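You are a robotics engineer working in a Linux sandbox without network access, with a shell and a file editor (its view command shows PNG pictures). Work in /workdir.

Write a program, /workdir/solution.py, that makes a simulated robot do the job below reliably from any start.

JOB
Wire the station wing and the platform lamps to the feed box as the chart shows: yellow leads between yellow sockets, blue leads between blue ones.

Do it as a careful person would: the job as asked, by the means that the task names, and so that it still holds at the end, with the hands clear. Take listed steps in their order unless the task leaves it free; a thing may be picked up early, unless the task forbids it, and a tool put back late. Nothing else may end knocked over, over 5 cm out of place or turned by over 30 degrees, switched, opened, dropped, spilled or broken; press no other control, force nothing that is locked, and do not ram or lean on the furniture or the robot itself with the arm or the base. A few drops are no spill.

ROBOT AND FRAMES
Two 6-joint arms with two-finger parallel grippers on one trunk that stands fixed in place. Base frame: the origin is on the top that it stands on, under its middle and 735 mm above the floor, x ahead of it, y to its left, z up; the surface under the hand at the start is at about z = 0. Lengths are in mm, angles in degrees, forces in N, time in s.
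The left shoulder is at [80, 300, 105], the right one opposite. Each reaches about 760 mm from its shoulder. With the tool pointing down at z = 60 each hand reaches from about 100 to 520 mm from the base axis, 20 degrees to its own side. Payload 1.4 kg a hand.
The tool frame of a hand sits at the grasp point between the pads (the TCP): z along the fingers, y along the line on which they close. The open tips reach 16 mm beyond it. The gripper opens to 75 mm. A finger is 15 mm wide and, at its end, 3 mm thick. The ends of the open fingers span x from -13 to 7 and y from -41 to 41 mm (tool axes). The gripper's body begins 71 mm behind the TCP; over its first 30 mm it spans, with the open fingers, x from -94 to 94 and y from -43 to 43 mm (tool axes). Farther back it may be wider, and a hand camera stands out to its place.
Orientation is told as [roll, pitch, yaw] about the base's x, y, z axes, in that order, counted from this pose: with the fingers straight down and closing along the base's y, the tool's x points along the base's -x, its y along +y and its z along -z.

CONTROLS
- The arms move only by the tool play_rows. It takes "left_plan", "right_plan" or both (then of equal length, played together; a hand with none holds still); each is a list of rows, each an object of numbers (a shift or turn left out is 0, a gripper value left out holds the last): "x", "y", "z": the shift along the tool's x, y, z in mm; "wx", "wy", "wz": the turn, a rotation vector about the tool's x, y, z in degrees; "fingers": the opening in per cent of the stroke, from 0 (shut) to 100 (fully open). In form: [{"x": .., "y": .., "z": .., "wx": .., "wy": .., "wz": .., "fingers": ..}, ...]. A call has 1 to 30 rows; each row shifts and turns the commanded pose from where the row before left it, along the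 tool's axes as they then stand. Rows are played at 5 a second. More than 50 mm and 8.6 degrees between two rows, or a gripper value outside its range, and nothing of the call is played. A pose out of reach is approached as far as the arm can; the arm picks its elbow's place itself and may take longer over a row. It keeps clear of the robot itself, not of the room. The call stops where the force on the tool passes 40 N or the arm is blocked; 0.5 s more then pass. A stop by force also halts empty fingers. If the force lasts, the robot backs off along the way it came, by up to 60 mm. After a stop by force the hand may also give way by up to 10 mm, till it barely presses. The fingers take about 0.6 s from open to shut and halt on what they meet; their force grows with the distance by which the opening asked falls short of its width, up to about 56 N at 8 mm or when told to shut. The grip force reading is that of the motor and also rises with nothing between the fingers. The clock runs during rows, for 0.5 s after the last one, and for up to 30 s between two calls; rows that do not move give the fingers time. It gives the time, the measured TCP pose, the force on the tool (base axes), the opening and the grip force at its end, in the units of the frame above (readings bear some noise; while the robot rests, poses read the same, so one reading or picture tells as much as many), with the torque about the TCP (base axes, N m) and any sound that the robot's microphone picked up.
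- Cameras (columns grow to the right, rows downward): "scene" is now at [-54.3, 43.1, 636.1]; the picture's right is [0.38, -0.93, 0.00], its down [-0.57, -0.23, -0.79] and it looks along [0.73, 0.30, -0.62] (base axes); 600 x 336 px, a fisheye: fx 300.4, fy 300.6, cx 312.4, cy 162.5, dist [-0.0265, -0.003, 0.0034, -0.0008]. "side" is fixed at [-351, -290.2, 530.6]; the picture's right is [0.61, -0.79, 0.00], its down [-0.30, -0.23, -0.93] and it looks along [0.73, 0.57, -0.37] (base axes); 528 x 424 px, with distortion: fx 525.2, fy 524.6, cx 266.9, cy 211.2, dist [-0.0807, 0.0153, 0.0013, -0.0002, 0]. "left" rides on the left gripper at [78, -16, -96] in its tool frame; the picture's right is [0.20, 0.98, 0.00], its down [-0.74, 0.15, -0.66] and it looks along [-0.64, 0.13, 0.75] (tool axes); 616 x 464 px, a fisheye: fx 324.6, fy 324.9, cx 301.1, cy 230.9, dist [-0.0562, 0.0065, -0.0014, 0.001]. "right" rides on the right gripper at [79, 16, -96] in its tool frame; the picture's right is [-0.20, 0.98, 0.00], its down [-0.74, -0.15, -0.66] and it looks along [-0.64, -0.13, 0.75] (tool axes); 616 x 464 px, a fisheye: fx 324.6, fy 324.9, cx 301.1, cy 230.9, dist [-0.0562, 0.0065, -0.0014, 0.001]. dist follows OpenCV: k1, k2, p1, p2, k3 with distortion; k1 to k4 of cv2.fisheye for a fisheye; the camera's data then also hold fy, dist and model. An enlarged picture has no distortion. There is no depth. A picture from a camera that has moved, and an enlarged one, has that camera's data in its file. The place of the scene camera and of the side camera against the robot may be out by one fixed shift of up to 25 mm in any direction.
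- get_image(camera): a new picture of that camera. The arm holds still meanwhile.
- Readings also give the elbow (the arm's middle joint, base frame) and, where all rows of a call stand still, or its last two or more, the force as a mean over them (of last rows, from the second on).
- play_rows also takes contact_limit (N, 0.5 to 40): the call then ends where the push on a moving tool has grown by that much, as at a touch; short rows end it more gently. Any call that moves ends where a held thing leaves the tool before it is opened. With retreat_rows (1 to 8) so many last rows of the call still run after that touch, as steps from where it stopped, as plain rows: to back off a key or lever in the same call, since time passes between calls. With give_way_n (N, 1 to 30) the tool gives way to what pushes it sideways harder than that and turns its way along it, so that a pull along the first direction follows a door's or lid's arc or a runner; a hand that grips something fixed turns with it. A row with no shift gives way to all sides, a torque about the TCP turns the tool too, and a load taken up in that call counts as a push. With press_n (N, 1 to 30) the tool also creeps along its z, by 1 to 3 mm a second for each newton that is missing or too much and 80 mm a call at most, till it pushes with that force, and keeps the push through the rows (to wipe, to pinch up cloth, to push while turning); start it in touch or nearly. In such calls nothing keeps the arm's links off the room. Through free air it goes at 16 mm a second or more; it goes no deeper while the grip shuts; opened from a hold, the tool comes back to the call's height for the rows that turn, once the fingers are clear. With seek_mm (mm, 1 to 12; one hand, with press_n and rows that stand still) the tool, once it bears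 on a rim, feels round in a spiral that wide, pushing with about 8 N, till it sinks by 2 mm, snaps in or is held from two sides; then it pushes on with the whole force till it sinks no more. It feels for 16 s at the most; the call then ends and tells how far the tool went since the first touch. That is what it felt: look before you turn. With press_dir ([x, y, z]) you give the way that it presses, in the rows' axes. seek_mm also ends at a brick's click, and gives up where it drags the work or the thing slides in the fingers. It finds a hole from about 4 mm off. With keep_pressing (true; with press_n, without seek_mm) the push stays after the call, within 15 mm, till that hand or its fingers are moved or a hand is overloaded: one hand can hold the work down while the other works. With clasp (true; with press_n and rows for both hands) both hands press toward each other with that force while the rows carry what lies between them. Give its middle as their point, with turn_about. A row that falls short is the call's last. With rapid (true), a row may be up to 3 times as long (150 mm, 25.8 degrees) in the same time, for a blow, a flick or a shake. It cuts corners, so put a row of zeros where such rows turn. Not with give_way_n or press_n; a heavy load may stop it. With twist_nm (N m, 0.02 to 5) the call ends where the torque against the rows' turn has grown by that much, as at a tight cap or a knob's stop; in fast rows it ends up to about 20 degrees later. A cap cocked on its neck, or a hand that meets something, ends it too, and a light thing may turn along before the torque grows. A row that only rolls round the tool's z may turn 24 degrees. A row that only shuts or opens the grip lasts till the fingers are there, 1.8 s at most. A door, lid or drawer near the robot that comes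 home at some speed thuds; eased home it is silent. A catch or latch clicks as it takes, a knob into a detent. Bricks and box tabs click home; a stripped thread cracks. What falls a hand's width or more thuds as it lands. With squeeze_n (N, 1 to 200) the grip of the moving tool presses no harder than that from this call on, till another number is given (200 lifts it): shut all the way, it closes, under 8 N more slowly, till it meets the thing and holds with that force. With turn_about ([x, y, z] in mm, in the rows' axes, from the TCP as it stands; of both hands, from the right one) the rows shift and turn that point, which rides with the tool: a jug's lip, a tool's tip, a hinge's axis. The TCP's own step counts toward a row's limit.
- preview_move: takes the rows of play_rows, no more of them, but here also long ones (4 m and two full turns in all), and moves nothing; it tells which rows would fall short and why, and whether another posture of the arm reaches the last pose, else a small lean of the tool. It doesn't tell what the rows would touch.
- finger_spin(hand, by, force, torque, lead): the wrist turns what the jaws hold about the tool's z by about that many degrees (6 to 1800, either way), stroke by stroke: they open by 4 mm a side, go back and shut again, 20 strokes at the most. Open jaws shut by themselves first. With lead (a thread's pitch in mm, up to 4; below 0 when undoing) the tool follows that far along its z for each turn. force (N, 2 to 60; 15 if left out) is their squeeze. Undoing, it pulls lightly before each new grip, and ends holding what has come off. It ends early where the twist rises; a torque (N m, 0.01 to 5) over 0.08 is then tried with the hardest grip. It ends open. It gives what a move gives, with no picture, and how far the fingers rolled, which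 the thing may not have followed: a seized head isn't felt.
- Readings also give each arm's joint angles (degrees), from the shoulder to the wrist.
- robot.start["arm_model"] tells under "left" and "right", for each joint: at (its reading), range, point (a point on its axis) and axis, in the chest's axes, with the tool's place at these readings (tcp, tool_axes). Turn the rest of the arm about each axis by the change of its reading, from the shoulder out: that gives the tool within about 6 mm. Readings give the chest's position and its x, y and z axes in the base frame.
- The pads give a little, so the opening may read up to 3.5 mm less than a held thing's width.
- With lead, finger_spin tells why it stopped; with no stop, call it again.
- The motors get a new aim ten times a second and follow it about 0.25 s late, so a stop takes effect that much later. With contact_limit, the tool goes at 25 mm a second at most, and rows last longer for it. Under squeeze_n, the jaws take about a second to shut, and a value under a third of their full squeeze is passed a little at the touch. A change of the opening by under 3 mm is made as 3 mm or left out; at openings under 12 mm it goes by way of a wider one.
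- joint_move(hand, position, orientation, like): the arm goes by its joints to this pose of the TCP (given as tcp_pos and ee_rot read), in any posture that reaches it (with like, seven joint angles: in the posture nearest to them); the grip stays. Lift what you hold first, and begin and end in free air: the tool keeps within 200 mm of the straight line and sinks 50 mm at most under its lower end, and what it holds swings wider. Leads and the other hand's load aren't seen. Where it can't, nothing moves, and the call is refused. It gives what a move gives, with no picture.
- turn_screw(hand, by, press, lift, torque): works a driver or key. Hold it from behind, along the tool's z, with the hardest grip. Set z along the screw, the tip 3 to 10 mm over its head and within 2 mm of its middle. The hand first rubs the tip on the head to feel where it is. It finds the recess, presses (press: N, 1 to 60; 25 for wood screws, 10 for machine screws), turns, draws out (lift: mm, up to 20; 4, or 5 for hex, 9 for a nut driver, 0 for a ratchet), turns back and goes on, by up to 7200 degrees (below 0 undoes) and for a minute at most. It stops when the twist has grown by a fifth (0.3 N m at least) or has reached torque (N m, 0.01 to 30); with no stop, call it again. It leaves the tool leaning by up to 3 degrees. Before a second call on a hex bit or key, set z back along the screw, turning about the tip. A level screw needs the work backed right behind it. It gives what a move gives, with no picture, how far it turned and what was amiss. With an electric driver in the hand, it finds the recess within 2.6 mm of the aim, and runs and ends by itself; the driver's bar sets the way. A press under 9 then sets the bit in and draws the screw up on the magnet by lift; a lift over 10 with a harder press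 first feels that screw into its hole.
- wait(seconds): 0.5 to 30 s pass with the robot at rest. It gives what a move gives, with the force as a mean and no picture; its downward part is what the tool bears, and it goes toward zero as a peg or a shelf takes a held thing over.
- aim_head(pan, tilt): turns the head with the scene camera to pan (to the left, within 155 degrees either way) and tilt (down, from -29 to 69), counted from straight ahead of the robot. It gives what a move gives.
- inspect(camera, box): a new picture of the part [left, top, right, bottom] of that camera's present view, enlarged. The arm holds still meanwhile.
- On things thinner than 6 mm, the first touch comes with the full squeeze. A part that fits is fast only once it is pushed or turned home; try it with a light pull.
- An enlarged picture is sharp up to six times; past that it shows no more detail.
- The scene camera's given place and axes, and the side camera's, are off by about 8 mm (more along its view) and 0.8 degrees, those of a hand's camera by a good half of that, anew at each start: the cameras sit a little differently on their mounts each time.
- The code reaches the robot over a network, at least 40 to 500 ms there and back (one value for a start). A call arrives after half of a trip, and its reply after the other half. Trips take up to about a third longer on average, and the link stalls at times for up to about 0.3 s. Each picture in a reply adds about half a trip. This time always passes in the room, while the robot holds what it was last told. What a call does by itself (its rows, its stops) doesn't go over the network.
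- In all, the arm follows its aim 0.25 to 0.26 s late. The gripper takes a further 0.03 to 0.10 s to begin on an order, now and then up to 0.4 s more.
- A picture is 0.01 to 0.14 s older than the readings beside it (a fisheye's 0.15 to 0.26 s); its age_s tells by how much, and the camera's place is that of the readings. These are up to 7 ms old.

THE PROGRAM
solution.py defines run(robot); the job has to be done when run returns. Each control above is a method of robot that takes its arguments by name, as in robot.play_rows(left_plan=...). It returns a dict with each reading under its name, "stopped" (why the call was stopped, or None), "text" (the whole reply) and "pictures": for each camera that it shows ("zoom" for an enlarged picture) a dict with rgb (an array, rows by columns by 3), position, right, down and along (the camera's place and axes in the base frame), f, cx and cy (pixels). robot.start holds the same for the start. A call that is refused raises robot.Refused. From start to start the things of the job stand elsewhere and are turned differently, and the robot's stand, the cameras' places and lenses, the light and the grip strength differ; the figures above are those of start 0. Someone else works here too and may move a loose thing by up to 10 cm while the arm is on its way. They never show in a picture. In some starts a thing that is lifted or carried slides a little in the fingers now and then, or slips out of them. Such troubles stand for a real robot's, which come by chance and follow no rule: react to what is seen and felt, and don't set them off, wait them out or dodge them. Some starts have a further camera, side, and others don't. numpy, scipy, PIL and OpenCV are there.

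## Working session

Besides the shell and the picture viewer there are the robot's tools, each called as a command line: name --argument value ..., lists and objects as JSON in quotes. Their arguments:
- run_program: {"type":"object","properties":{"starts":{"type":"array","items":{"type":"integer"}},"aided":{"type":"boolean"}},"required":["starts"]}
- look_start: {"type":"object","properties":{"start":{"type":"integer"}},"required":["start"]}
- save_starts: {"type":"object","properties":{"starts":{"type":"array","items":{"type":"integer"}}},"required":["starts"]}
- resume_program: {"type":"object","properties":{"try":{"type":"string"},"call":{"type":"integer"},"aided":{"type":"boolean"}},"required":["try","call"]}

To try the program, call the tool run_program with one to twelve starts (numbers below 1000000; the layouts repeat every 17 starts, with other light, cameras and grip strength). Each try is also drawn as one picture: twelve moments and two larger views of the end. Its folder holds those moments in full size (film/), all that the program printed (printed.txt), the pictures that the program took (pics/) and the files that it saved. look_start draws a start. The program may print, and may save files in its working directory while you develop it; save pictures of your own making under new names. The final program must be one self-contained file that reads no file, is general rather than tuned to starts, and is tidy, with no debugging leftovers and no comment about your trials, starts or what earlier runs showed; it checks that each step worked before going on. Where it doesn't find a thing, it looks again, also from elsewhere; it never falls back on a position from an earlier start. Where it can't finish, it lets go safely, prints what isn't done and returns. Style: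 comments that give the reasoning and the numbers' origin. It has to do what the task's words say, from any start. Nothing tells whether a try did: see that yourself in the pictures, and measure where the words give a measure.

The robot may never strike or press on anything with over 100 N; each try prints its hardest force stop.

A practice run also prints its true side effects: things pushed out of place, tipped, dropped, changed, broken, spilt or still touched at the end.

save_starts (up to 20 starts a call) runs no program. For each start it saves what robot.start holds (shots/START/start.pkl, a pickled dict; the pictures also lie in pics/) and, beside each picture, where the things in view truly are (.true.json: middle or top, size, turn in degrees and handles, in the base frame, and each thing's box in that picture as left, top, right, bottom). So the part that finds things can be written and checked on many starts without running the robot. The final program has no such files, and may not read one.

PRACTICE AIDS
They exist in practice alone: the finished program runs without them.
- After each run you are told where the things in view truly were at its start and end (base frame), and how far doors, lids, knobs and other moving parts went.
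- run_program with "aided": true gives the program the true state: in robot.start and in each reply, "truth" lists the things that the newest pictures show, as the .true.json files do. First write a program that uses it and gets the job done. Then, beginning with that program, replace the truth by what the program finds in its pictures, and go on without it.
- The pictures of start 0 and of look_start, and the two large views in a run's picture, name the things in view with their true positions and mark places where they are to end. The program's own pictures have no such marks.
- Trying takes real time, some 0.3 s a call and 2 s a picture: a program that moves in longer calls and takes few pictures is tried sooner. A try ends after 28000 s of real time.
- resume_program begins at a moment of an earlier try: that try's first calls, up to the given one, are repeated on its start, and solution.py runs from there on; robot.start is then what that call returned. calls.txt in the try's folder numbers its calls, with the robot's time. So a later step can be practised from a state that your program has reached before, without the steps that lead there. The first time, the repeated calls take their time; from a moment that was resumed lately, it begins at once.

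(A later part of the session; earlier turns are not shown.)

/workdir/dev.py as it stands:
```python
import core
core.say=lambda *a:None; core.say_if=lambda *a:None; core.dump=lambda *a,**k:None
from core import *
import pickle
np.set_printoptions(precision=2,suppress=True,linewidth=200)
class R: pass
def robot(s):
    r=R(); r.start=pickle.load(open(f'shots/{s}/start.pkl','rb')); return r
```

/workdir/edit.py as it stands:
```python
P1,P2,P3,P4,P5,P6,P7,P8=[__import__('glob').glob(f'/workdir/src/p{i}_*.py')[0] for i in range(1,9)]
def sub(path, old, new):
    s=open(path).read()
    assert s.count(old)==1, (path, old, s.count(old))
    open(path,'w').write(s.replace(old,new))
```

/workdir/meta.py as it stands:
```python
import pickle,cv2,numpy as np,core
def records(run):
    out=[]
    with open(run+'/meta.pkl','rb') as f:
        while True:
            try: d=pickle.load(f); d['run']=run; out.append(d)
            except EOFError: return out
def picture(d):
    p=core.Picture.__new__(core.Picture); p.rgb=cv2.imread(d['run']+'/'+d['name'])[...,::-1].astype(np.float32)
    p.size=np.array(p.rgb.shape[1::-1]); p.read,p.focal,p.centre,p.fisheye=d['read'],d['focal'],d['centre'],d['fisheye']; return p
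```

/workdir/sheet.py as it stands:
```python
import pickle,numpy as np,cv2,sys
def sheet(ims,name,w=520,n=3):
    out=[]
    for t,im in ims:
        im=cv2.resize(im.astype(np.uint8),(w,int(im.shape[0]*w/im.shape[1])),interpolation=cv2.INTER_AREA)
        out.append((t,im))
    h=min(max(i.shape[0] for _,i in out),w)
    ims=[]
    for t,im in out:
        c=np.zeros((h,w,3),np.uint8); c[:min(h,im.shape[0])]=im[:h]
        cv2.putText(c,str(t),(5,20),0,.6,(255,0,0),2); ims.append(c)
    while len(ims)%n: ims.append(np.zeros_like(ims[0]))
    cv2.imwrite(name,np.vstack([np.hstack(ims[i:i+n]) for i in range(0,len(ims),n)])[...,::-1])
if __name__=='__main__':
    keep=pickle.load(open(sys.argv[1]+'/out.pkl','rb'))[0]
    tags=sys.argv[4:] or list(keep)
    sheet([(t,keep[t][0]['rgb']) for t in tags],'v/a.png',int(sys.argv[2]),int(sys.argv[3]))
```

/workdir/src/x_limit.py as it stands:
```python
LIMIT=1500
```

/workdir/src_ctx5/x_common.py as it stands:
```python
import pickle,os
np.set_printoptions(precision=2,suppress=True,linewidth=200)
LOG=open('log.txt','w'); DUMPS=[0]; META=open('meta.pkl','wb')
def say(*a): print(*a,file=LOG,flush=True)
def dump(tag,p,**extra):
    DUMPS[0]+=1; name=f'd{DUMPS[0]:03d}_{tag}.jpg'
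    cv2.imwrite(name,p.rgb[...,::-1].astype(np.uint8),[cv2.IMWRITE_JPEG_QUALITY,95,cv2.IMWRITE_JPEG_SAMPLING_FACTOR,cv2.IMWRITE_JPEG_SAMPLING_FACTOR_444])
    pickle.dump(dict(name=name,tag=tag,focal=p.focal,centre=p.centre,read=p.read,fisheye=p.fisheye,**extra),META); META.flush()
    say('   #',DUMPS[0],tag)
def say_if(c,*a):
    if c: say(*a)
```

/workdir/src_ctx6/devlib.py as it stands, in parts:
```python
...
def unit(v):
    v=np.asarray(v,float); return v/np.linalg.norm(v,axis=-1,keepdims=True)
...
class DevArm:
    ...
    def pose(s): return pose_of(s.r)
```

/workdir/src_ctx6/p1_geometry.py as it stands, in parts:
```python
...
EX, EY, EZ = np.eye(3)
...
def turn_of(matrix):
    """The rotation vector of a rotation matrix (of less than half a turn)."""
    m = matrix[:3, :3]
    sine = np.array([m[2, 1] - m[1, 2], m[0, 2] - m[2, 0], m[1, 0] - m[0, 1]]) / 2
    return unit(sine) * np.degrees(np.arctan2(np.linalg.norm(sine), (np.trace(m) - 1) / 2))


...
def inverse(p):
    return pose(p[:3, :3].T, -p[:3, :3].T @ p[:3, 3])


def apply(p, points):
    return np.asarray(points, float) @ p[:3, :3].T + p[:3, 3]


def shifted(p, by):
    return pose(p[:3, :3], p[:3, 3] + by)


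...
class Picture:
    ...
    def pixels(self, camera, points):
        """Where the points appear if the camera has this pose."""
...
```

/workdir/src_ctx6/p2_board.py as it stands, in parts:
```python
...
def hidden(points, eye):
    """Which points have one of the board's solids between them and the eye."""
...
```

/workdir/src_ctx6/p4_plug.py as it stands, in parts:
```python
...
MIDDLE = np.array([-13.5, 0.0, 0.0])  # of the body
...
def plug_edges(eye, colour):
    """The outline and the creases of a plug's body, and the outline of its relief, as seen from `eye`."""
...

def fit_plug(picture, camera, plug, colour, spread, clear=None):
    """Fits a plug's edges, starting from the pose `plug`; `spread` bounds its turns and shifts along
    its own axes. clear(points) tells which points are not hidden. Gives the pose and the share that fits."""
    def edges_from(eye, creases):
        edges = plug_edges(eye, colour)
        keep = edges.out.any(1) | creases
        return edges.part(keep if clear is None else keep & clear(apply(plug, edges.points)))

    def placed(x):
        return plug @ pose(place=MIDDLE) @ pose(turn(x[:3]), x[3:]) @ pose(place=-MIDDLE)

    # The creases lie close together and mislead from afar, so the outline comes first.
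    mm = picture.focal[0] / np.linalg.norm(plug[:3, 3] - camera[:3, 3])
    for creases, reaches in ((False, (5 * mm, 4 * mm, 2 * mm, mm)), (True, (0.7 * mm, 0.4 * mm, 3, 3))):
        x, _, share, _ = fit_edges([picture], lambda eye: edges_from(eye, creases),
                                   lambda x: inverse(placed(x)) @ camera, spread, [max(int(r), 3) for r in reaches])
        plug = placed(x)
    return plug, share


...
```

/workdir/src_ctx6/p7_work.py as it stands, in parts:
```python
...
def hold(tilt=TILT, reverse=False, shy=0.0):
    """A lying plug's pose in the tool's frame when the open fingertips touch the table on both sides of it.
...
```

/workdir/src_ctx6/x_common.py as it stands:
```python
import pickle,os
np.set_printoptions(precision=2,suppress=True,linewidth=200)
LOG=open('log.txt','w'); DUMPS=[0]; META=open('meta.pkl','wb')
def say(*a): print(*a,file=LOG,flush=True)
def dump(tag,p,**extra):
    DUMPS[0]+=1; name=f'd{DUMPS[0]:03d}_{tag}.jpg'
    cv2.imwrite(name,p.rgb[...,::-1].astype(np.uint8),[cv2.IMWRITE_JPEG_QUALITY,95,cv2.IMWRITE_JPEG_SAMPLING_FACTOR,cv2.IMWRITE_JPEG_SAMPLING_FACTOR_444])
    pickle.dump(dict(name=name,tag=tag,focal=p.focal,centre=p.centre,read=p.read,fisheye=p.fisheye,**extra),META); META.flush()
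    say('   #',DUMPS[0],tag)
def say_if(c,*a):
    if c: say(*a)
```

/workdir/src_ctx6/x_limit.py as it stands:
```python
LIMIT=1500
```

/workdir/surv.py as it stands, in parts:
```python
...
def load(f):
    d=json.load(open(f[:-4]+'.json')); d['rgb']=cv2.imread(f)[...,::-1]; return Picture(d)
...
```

```bash
cd /workdir && cat > piv3.py <<'E'
import sys,re,numpy as np
np.set_printoptions(precision=1,suppress=True,linewidth=200)
def nums(s): return [float(x) for x in re.findall(r'-?\d+\.?\d*(?:e-?\d+)?',s)]
R=[]
for d in sys.argv[1:]:
    L=[l.strip() for l in open(d+'/log.txt') if not l.strip().startswith(('#','look','HEARD'))]
    for i,l in enumerate(L):
        if l.startswith('REGRIP') and L[i+2].startswith('pivoted'):
            h0=nums(L[i-1]); dn=nums(L[i+1]); pv=nums(L[i+2]); h1=nums(L[i+4]) if L[i+4].startswith('held') else [np.nan]*8
            R.append([h0[1],h0[3],dn[0],dn[3],pv[5],pv[7],pv[8],pv[9],h1[0],h1[1],h1[3],h1[5]])
R=np.array(R); R=R[np.argsort(R[:,7])]
print('pitch0 along0 down Fz | height Fx Fy Fz | roll pitch along up')
for r in R[::2]: print(r)
ok=~np.isnan(R[:,8]); print(np.median(R[ok],0)); print(np.corrcoef(R[ok].T)[-1].round(2).tolist())
E
python3 piv3.py runs/021_* runs/022_*
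```

```text
pitch0 along0 down Fz | height Fx Fy Fz | roll pitch along up
[-39.    0.9   0.1   6.6  -0.3  -4.1  -0.6   0.   30.   -2.   -0.4   1.6]
[-12.    4.1   1.9   6.6  -1.6  -3.4  -1.8   0.6   2.    1.    2.7  -0.8]
[-49.    3.2   0.    5.3  -0.7  -6.2  -0.9   1.   -2.    1.    3.7  -1.1]
[-19.    1.3   0.9   6.7   2.   -3.7   0.    1.2   nan   nan   nan   nan]
[-18.    3.1   4.8   6.3   0.5  -3.4  -1.5   1.5  -1.    2.    1.8  -0.5]
[-29.    1.2   0.7   5.9   0.6  -4.2  -1.4   1.5  -5.    1.    1.1  -0.6]
[-38.    1.1  -1.2   6.    0.4  -4.   -1.1   1.8  28.  -11.    2.1  -3.3]
[-17.    1.8  -1.6   4.9   1.3  -3.4  -0.9   1.8   1.    1.    0.5   1.1]
[-16.    1.4   1.4   9.4  -0.2  -0.5   1.7   1.9  -0.    0.    0.9  -1.1]
[-24.    0.8  -0.2   7.1  -0.5  -2.8   0.9   1.9  -2.    1.    0.7   0.5]
[-38.    1.4  -1.9   1.8   1.4  -2.6  -1.8   2.   29.   -3.    3.1  -0.1]
[-18.    0.4   0.1   7.    0.9  -2.6   0.5   2.3  32.  -12.   -1.4  -2.4]
[-27.    1.2  -0.3   5.1  -0.1  -5.3  -1.1   2.3   1.   -1.    2.6   0.7]
[-48.    3.3   2.8   5.4   2.2  -4.1  -1.8   2.3  23.    2.    3.9  -6. ]
[-18.    0.3  -0.2   5.    1.4  -1.8   1.2   2.4   0.   -5.   -0.4   1.4]
[-31.    1.8   1.9   3.9   2.4  -3.8  -1.1   2.6   nan   nan   nan   nan]
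[-9.   0.7  0.2  3.2  1.1 -4.1 -0.7  2.6  0.  -6.   1.7  0.4]
[-17.   -0.5  -1.3   4.9   1.4  -4.6  -1.2   2.7   0.    1.    0.5  -1.8]
[-48.   -0.1  -0.9  12.1  -0.5  -2.6   0.4   3.   -2.    1.   -1.9  -1.9]
[-38.   -1.1  -1.7   5.5  -0.   -1.    1.    3.1   1.   -3.   -1.3   2.1]
[-18.    0.9   0.4   7.5   0.2  -3.3  -0.3   3.2  24.  -11.    1.1  -3.4]
[-30.   -1.2   1.5   0.8  -1.7  -0.8  -0.2   3.5   4.   -5.   -1.1   0.5]
[-16.    0.8  -0.5   7.    1.6  -2.4  -2.    3.7  12.    1.    0.3  -1. ]
[-29.   -0.1  -1.    4.   -0.3  -0.8  -0.5   4.1  -1.    3.   -0.5   1.7]
[-29.   -0.2  -0.4   8.7   0.3  -1.   -0.6   5.3   0.    3.    0.    1.1]
[-21.    0.5  -1.1   7.2   0.6  -1.4  -0.9   6.8   0.    3.    0.3   1.2]
[-18.    0.9  -0.2   6.3   0.6  -2.4  -0.7   2.3   0.    1.    0.8   0.4]
[0.08, -0.24, -0.33, 0.02, -0.24, 0.26, -0.19, 0.19, -0.36, 0.21, -0.19, 1.0]
```

```bash
cd /workdir && for r in runs/020_* runs/021_* runs/022_*; do grep -v "^ *#\|look" $r/log.txt | sed 's/  */ /g' | awk -v r=${r#runs/} '/^ held/{h3=h2;h2=h1;h1=$0} /SOCKET/{s=$0;first=h1} /has slid/{print r, s, "| first",first,"| prev",h2,"| last",h1}' ; done | sed 's/\. / /g; s/held//g' | cut -c1-220; grep -n -B4 "has slid" runs/022_start52/log.txt | grep "#" | tr '\n' ' '
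```

```text
020_start49  SOCKET -197.8 0 | first   [ 1 -6 0.] [-1.3 0.5 1.1] 0.79 11.9 | prev   [ 1 -6 0.] [-1.3 0.5 1.1] 0.79 11.9 | last   [ 1 -6 0.] [-1.5 0.5 1.1] 0.82 11.9
020_start51  SOCKET -94.95 40 | first   [-3 -2 -0.] [1.5 0 1.1] 0.66 11.4 | prev   [-3 -2 -0.] [1.5 0 1.1] 0.66 11.4 | last   [-3 -8 1.] [1.3 0 1.1] 0.84 11.4
020_start51  SOCKET -94.95 40 | first   [30 -5 2.] [ 2.4 -0.1 0.1] 0.81 10.1 | prev   [30 -5 2.] [ 2.4 -0.1 0.1] 0.81 10.1 | last   [30 -6 2.] [ 2.4 -0 0.1] 0.71 10.1
020_start55  SOCKET 197.8 0 | first   [-2 -1 -1.] [ 1.8 -0.8 1 ] 0.64 11.9 | prev   [-2 -1 -1.] [ 1.8 -0.8 1 ] 0.64 11.9 | last   [-1 -9 -1.] [ 1.4 -0.7 1 ] 0.74 11.9
020_start55  SOCKET 197.8 0 | first   [ 2 -2 -1.] [-2.2 -0.5 1.8] 0.72 11.9 | prev   [ 2 -2 -1.] [-2.2 -0.5 1.8] 0.72 11.9 | last   [ 2 -6 -0.] [-2.7 -0.6 0.8] 0.75 11.9
020_start60  SOCKET 197.8 0 | first   [-5 2 -0.] [-2.1 -0.4 -0.7] 0.57 11.7 | prev   [-5 2 -0.] [-2.1 -0.4 -0.7] 0.57 11.7 | last   [ 3 9 -1.] [-4.8 -0.8 -1.6] 0.56 11.7
020_start64  SOCKET 197.8 0 | first   [-1 -1 -1.] [ 1.8 -1.6 -3.8] 0.3 10.1 | prev   [-0 13 -3.] [ 1.9 -1.4 -2.6] 0.33 10.1 | last   [-3 -6 -3.] [ 6.9 -1.6 -5.8] 0.42 9.9
022_start52  SOCKET -197.8 -25 | first   [ 4 -5 0.] [-1.1 -1 0.5] 0.76 11.6 | prev   [ 4 -5 0.] [-1.1 -1 0.5] 0.76 11.6 | last   [ 3 -4 -0.] [-1.1 -2.3 -8 ] 0.73 11.6
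022_start52  SOCKET -197.8 -25 | first   [ 0 -5 -0.] [-0.4 -0.8 1.4] 0.76 11.8 | prev   [ 0 -5 -0.] [-0.4 -0.8 1.4] 0.76 11.8 | last   [-3 -6 -0.] [-0.2 -1.6 -3.2] 0.75 11.8
022_start52  SOCKET -197.8 -25 | first   [ 6 2 -1.] [ 0.6 -0.8 -1.9] 0.82 11.2 | prev   [ 8 -2 0.] [ 0.8 -0.8 -1.9] 0.74 10.9 | last   [10 -3 1.] [ 1.4 -1.8 -11 ] 0.71 10.9
022_start72  SOCKET -197.8 5 | first   [-2 1 -0.] [-1.9 -1.8 -1.9] 0.8 11.9 | prev   [-4 1 -0.] [-1.1 -2.1 -4.9] 0.72 11.9 | last   [-5 1 -0.] [-1.1 -2.3 -6.1] 0.7 11.9
022_start72  SOCKET 60.95 0 | first   [-4 6 1.] [ 1.6 -0.3 -3.7] 0.71 10.6 | prev   [-5 1 3.] [ 1.9 -0.7 -3.5] 0.6 10.3 | last   [-4 -8 3.] [ 2 -1 -5.9] 0.56 10.3
022_start77  SOCKET 197.8 0 | first   [31 -4 1.] [ 5.2 -0.1 -0.5] 0.85 9.9 | prev   [30 -6 2.] [ 5.2 -0.2 -0.5] 0.73 9.9 | last   [29 -6 2.] [ 5.2 -0.2 -0.4] 0.71 9.9
022_start77  SOCKET -60.95 40 | first   [-1 -2 1.] [ 5.3 -0.1 1.2] 0.93 11.4 | prev   [-1 -2 1.] [ 5.5 -0 1.2] 0.79 11.4 | last   [-1 -3 1.] [ 5.5 -0.1 1.1] 0.81 11.4
110-   # 21 aim 112-   # 22 held 390-   # 85 aim 392-   # 86 held 494-   # 113 held 
```

```bash
cd /workdir && cat > hv.py <<'E'
# hv.py RUN:id,id ... held fits drawn, cropped
import sys
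from dev import *
import meta
from sheet import sheet
ims=[]
for a in sys.argv[3:]:
    run,ids=a.split(':'); recs={int(r['name'][1:4]):r for r in meta.records('runs/'+run)}
    for i in map(int,ids.split(',')):
        r=recs[i]; p=meta.picture(r); cam=r['camera']; im=np.ascontiguousarray(p.rgb.clip(0,255)**0.7*5.2).clip(0,255).astype(np.uint8)
        fit=r['fit']
        if fit is not None:
            e=plug_edges(apply(inverse(fit),cam[:3,3]),r['colour'])
            for x,y in p.pixels(cam,apply(fit,e.points)): cv2.circle(im,(int(x),int(y)),1,(255,0,0),-1)
        ref=hold() if r['tag']=='held' else fit
        px=p.pixels(cam,apply(ref,[(16,0,0),(-36,0,0)])); c=px.mean(0); h=np.linalg.norm(px[0]-px[1])*0.6
        M=np.array([[250/h,0,250-c[0]*250/h],[0,250/h,250-c[1]*250/h]])
        ims.append((f"{run[4:]} {i} {r['share']:.2f}",cv2.warpAffine(im,M,(500,500))))
sheet(ims,'v/a.png',int(sys.argv[1]),int(sys.argv[2]))
E
sed -n 104,113p runs/022_start52/log.txt | cut -c1-80;  sed -n 484,495p runs/022_start52/log.txt | cut -c1-80; python3 hv.py 380 4 022_start52:20,22,109,113
```

```text
  pivoted [ 3.41 -2.08 -0.68  4.03 -1.22] -1.7 12.3 [-0.8, -0.2, 3.5]
  grip 11.6 174.0
  held [ 4. -5.  0.] [-1.1 -1.   0.5] 0.76 11.6
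   # 20 held
  SOCKET -197.8 -25
  look 0 [-0.1 -0.1  0.4 -0.8  0.4  0.2] 0.95 230
   # 21 aim
  held [ 3. -4. -0.] [-1.1 -2.3 -8. ] 0.73 11.6
   # 22 held
TROUBLE the plug has slid in the fingers
   # 109 aim
  held [ 8. -0. -0.] [ 0.7 -0.8 -1.9] 0.71 11.1
   # 110 held
  held [ 8. -0. -0.] [ 0.7 -0.8 -1.7] 0.73 10.9
   # 111 held
  socket tip [0.2 1.  7.1] lean [-1.2  0.7] 0.9 260 [0.9, 0.7, 1.6]
  held [ 8. -2.  0.] [ 0.8 -0.8 -1.9] 0.74 10.9
   # 112 held
  socket tip [-2.4  0.2  1. ] lean [0.6 0.6] 0.87 251 [0.0, 0.0, 0.8]
  held [10. -3.  1.] [  1.4  -1.8 -11. ] 0.71 10.9
   # 113 held
  socket tip [ 9.3 -3.3  2.9] lean [-0.3  0.9] 0.87 244 [-0.1, 0.6, 0.6]Traceback (most recent call last):
  File "/workdir/hv.py", line 11, in <module>
    fit=r['fit']
        ~^^^^^^^
KeyError: 'fit'
```

View /workdir/v/a.png

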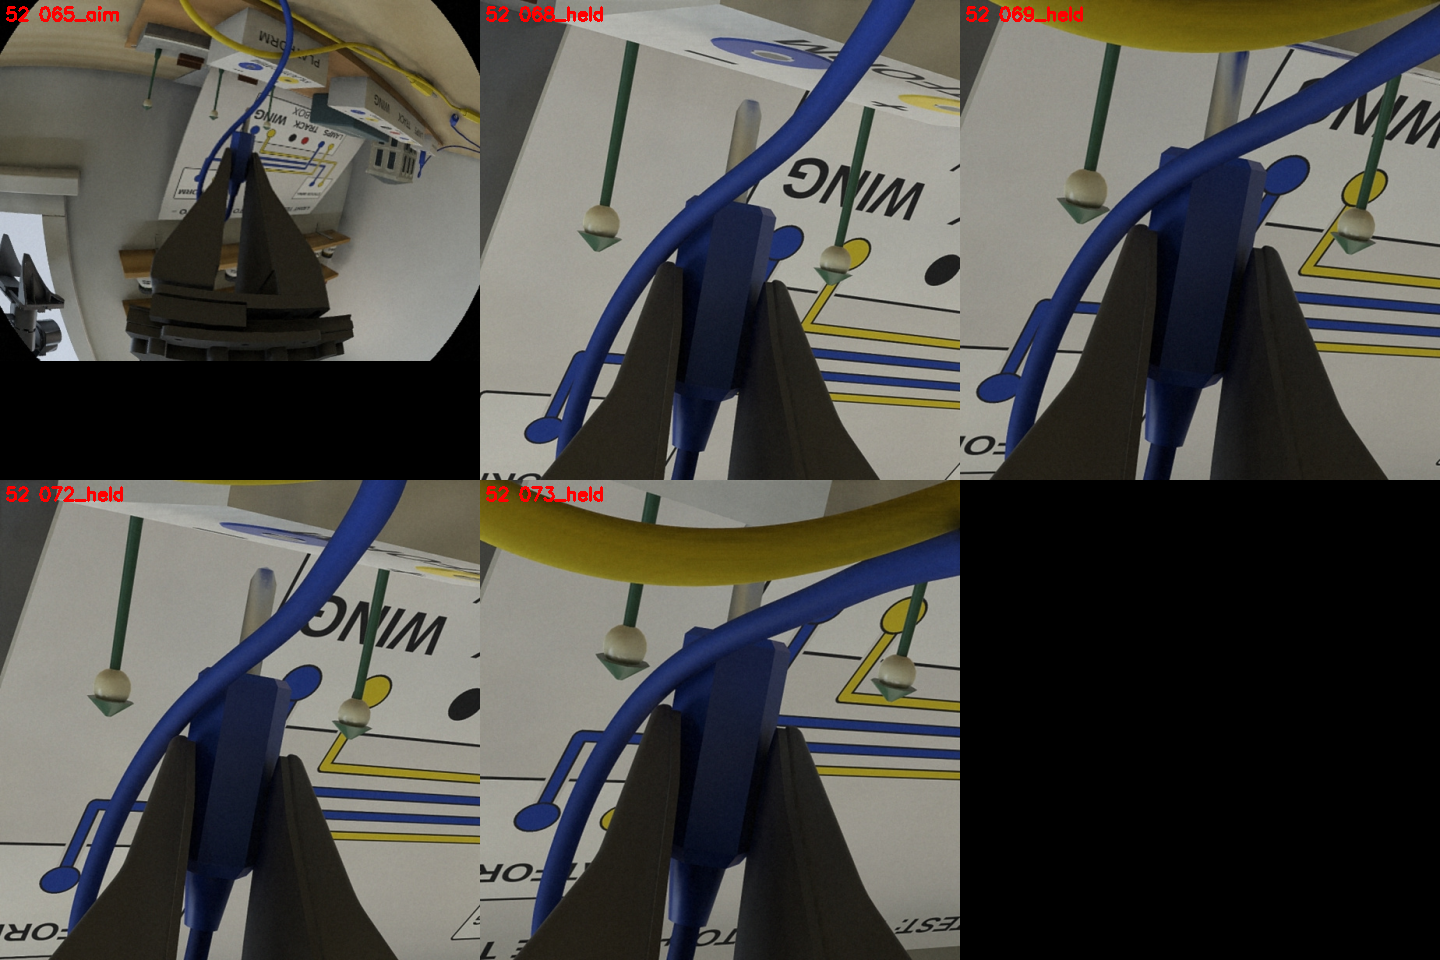

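```bash
cd /workdir && grep -n "held" runs/022_start52/log.txt | sed -n '8,12p' ; python3 - <<'E'
import meta
R=meta.records('runs/022_start52')
print([(r['name'],list(r.keys())[6:]) for r in R if r['name'][1:4] in ('020','022','108','113')])
E
python3 hv.py 380 4 022_start52:20,22,112,113
```

```text
112:   # 22 held
182:  held [ -1. -65.   2.] [ 0.7 -2.  -4.7] 0.65 11.2
183:   # 36 held
188:  held [ 2. -0.  0.] [-3.2 -0.9 -0.1] 0.59 11.3
189:   # 37 held
[('d020_held.jpg', ['camera', 'guess', 'colour', 'width', 'fit', 'share', 'run']), ('d022_held.jpg', ['camera', 'guess', 'colour', 'width', 'fit', 'share', 'run']), ('d108_held.jpg', ['camera', 'guess', 'colour', 'width', 'fit', 'share', 'run']), ('d113_held.jpg', ['camera', 'guess', 'colour', 'width', 'fit', 'share', 'run'])]
```

View /workdir/v/a.png

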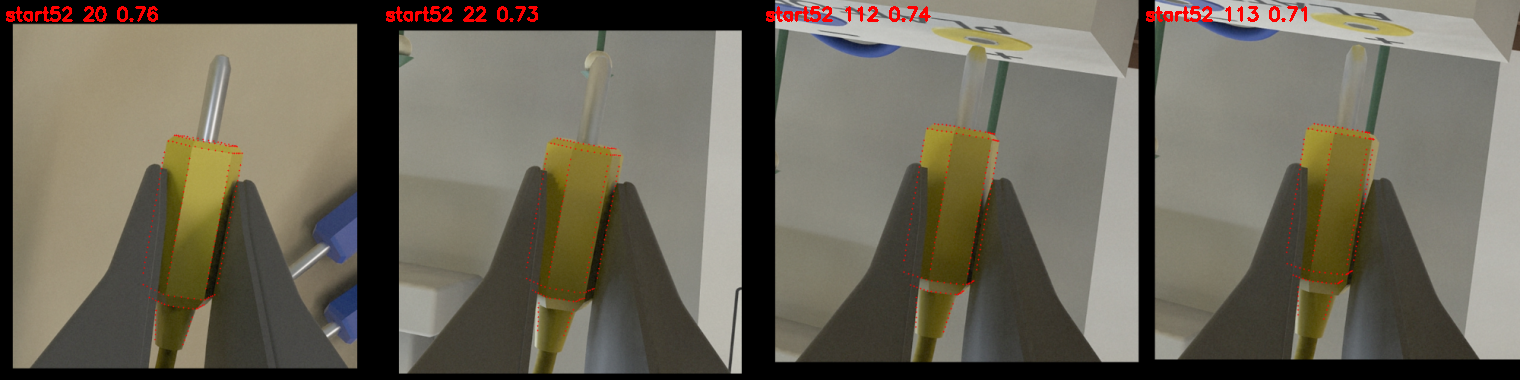

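```bash
cd /workdir && cat > t31.py <<'E'
from dev import *
import meta,glob
np.set_printoptions(precision=1,suppress=True,linewidth=230)
for run in sorted(glob.glob('runs/022_*')):
    R=meta.records(run); ys=[];prev=None; ms=[]
    for r in R:
        if r['tag']=='held' and prev not in('aim','held') or (r['tag']=='held' and r['guess'][:3,3].round(3).tolist()==hold()[:3,3].round(3).tolist()):
            m=apply(r['fit'],MIDDLE); ys.append((m[1],r['share'])); ms.append(r['camera'][:3,3])
        prev=r['tag']
    ys=np.array(ys); print(run[9:],np.median(ys[:,0]).round(2),ys[ys[:,1]>0.75,0],'low',ys[ys[:,1]<=0.75,0],'mount drift',np.ptp(ms,0))
E
python3 t31.py
```

```text
start52 0.77 [1.3 1.5 1.  0.8 0.8 0.8 0.8 0.7 0.8 0.7 0.8 0.7 0.7 0.7 0.8 1.  0.7 0.7] low [2.  0.9 1.4 0.7 0.7] mount drift [0.3 0.7 1. ]
start53 0.07 [-0.   0.4  0.4  0.3  0.3  0.1  0.1  0.1  0.  -0.  -0.1  0.  -0.1] low [] mount drift [0.3 0.6 3. ]
start62 0.38 [0.3 0.5 0.4 0.2 0.5 0.3 0.6 0.6 0.5 0.5 0.3 0.4 0.4 0.3 0.3 0.3] low [] mount drift [1.  0.2 1.9]
start63 0.34 [0.4 0.4 0.3 0.2 0.3 0.3 0.4 0.3 0.4 0.  0.2 0.3 0.5] low [] mount drift [0.5 0.2 0.5]
start67 -0.22 [-0.9 -0.6 -0.7 -0.6 -0.2  0.2  0.5  0.1  0.1 -0.6 -0.3  0.1  0.1] low [-0.2  0.2] mount drift [1.3 0.9 2.7]
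start72 0.46 [1.  1.8 0.7 0.6 0.6 0.5 0.5 0.5 0.4 0.3 0.5 0.5 0.4 0.4 0.5 0.4 0.4 0.4 0.3] low [-0.4  1.   0.7  0.3] mount drift [0.5 0.6 3. ]
start77 0.06 [-0.2 -0.2 -0.2 -0.2 -0.2 -0.2 -0.2 -0.3  0.1  0.1  0.2  0.2  0.1  0.2  0.   0.1  0.1  0.2  0.1] low [1.1 1.  0.9] mount drift [0.6 0.3 1. ]
start81 0.13 [ 0.3  0.4  0.3  0.3  0.9  0.3  0.1  0.2 -0.  -0.2 -0.   0.   0.   0.1] low [] mount drift [0.2 0.3 1.8]
```

```bash
cd /workdir && python3 - <<'E'
from edit import *
sub(P4,'''def fit_plug(picture, camera, plug, colour, spread, clear=None):
    """Fits a plug's edges, starting from the pose `plug`; `spread` bounds its turns and shifts along
    its own axes. clear(points) tells which points are not hidden. Gives the pose and the share that fits."""''',
'''def fit_plug(picture, camera, plug, colour, spread, clear=None, near=False):
    """Fits a plug's edges, starting from the pose `plug`, which is `near` if it is less than a millimetre out.
    `spread` bounds its turns and shifts along its own axes; clear(points) tells which points are not hidden.
    Gives the pose and the share of the edges that fit."""''')
sub(P4,'''    for creases, reaches in ((False, (5 * mm, 4 * mm, 2 * mm, mm)), (True, (0.7 * mm, 0.4 * mm, 3, 3))):''',
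'''    for creases, reaches in ((False, (5 * mm, 4 * mm, 2 * mm, mm)), (True, (0.7 * mm, 0.4 * mm, 3, 3)))[near:]:''')
E
python3 build.py src/x_common.py src/x_limit.py; cat > t32.py <<'E'
from dev import *
import meta,glob,sys,time
def clear(points): return (np.abs(points[:, 1]) < 4) | (points @ (0.83, 0, 0.56) > 16)
S=(10,8,2,4,2,3)
def up(p): return (apply(inverse(hold())@p,MIDDLE)-MIDDLE)
out=[]
for run in sys.argv[1:]:
    R=meta.records(run); prev=None; seen=None
    for r in R:
        if r['tag']=='lying': seen=None
        if r['tag']!='held' or 'fit' not in r or r['fit'] is None: continue
        if np.allclose(r['guess'],hold()): seen=None
        p=meta.picture(r); m=r['camera']; c=r['colour']
        a=(r['fit'],r['share'])
        sight=unit(apply(a[0],MIDDLE)-m[:3,3])
        re=[fit_plug(p,m,shifted(a[0],-k*sight)@pose(place=s*EX),c,S,clear,True) for k in (4,8,-4) for s in (0,-k/8,k/8)]
        b=max(re+[a],key=lambda f:f[1])
        t=fit_plug(p,m,m@seen,c,S,clear,True) if seen is not None else None
        pick=t if t is not None and t[1]>b[1]-0.1 else b
        out.append((run[5:],r['name'][1:4],seen is None,r['width'],[(up(f[0])[2],f[1],turn_of(inverse(hold())@f[0])[1]) if f else (np.nan,)*3 for f in (a,b,t,pick)]))
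        seen=inverse(m)@pick[0]
pickle.dump(out,open('t32_%s.pkl'%sys.argv[1][-2:],'wb'))
E
(python3 t32.py runs/022_start52 runs/022_start53 runs/022_start62 runs/022_start63 & python3 t32.py runs/022_start67 runs/022_start72 runs/022_start77 runs/022_start81; wait); python3 - <<'E'
import pickle,numpy as np
O=pickle.load(open('t32_52.pkl','rb'))+pickle.load(open('t32_67.pkl','rb'))
V=np.array([o[4] for o in O]); first=np.array([o[2] for o in O])
for k,n in ((0,'old'),(1,'reseed'),(3,'pick')):
    d=np.abs(np.diff(V[:,k,0]))[~first[1:]]; print(n,len(d),np.percentile(d,[50,90,97]).round(2),(d>1.5).sum(),'first<-3:',(V[first,k,0]<-3).sum(),first.sum())
for i,o in enumerate(O):
    if abs(V[i,0,0]-V[i,3,0])>1.5 or (not o[2] and abs(V[i,3,0]-V[i-1,3,0])>1.5): print(o[:4],'prev',V[i-1,3].round(2).tolist(),V[i,:3].round(2).tolist())
E
```

```text
old 346 [0.12 0.36 1.45] 11 first<-3: 9 139
reseed 346 [0.14 0.57 2.04] 15 first<-3: 8 139
pick 346 [0.11 0.27 0.67] 3 first<-3: 8 139
('022_start52', '019', True, 11.3) prev [-0.95, 0.9, 4.32] [[-0.99, 0.77, -30.21], [2.29, 0.79, -29.15], [nan, nan, nan]]
('022_start52', '022', False, 11.6) prev [0.6, 0.77, -4.92] [[-8.01, 0.73, -4.49], [-8.01, 0.73, -4.49], [0.62, 0.69, -4.32]]
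('022_start52', '056', True, 11.3) prev [-1.28, 0.62, -1.34] [[-1.51, 0.74, -28.62], [1.61, 0.78, -27.32], [nan, nan, nan]]
('022_start52', '086', False, 11.8) prev [1.47, 0.79, -5.18] [[-3.23, 0.75, -6.17], [1.29, 0.77, -5.71], [1.3, 0.78, -5.67]]
('022_start52', '113', False, 10.9) prev [-1.89, 0.72, -1.35] [[-11.04, 0.71, -2.79], [-11.04, 0.71, -2.79], [-1.83, 0.7, -0.48]]
('022_start52', '169', True, 11.2) prev [0.72, 0.88, -6.4] [[1.28, 0.76, -38.63], [2.85, 0.81, -37.77], [nan, nan, nan]]
('022_start52', '173', False, 10.1) prev [1.67, 0.67, -2.48] [[-2.21, 0.71, -3.04], [-2.21, 0.71, -3.04], [1.68, 0.69, -2.86]]
('022_start52', '174', False, 10.1) prev [1.68, 0.69, -2.86] [[-2.21, 0.48, -2.71], [-2.21, 0.48, -2.71], [1.66, 0.61, -3.41]]
('022_start52', '175', False, 10.1) prev [1.66, 0.61, -3.41] [[-2.47, 0.45, -2.28], [-5.8, 0.52, -2.54], [1.7, 0.64, -2.67]]
('022_start52', '176', False, 10.1) prev [1.7, 0.64, -2.67] [[-2.26, 0.52, -2.51], [1.82, 0.62, -2.22], [1.83, 0.66, -2.62]]
('022_start52', '177', False, 10.1) prev [1.83, 0.66, -2.62] [[-2.21, 0.62, -2.46], [1.68, 0.65, -2.07], [1.69, 0.65, -2.51]]
('022_start52', '178', False, 10.1) prev [1.69, 0.65, -2.51] [[-2.74, 0.59, -2.31], [1.64, 0.62, -2.18], [1.65, 0.64, -2.67]]
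('022_start52', '180', False, 10.1) prev [1.65, 0.64, -2.67] [[-3.97, 0.51, -1.58], [-3.97, 0.51, -1.58], [1.88, 0.68, -2.81]]
('022_start52', '181', False, 10.1) prev [1.88, 0.68, -2.81] [[-1.53, 0.64, -0.87], [1.88, 0.69, -1.04], [1.86, 0.69, -2.71]]
('022_start53', '009', False, 11.8) prev [1.62, 0.87, -0.09] [[-0.33, 0.8, -0.94], [-0.26, 0.81, -0.73], [-0.31, 0.8, -0.77]]
('022_start67', '010', False, 11.8) prev [-0.22, 0.93, -1.2] [[1.34, 0.84, -1.34], [1.34, 0.84, -1.34], [1.33, 0.84, -1.33]]
('022_start72', '013', True, 9.2) prev [1.03, 0.78, -2.9] [[-2.16, 0.42, -57.04], [-5.96, 0.43, -56.32], [nan, nan, nan]]
('022_start72', '030', False, 11.9) prev [-1.85, 0.8, 1.27] [[-4.9, 0.72, 1.1], [3.3, 0.75, 1.12], [-3.07, 0.69, 0.95]]
('022_start72', '031', False, 11.9) prev [-3.07, 0.69, 0.95] [[-6.13, 0.7, 0.91], [1.16, 0.74, 1.28], [-5.03, 0.72, 0.64]]
('022_start72', '113', False, 10.3) prev [-3.7, 0.7, 4.5] [[-5.91, 0.56, -8.16], [-5.91, 0.56, -8.16], [-3.96, 0.63, 4.45]]
('022_start77', '036', True, 10.3) prev [2.96, 0.81, -38.09] [[-3.27, 0.69, -10.67], [3.99, 0.81, -10.04], [nan, nan, nan]]
('022_start77', '044', True, 10.3) prev [-0.94, 0.79, -18.08] [[-3.43, 0.64, -11.27], [3.71, 0.7, -10.66], [nan, nan, nan]]
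('022_start77', '085', True, 10.3) prev [-0.17, 0.8, -17.66] [[-2.36, 0.72, -11.86], [4.59, 0.78, -11.12], [nan, nan, nan]]
```

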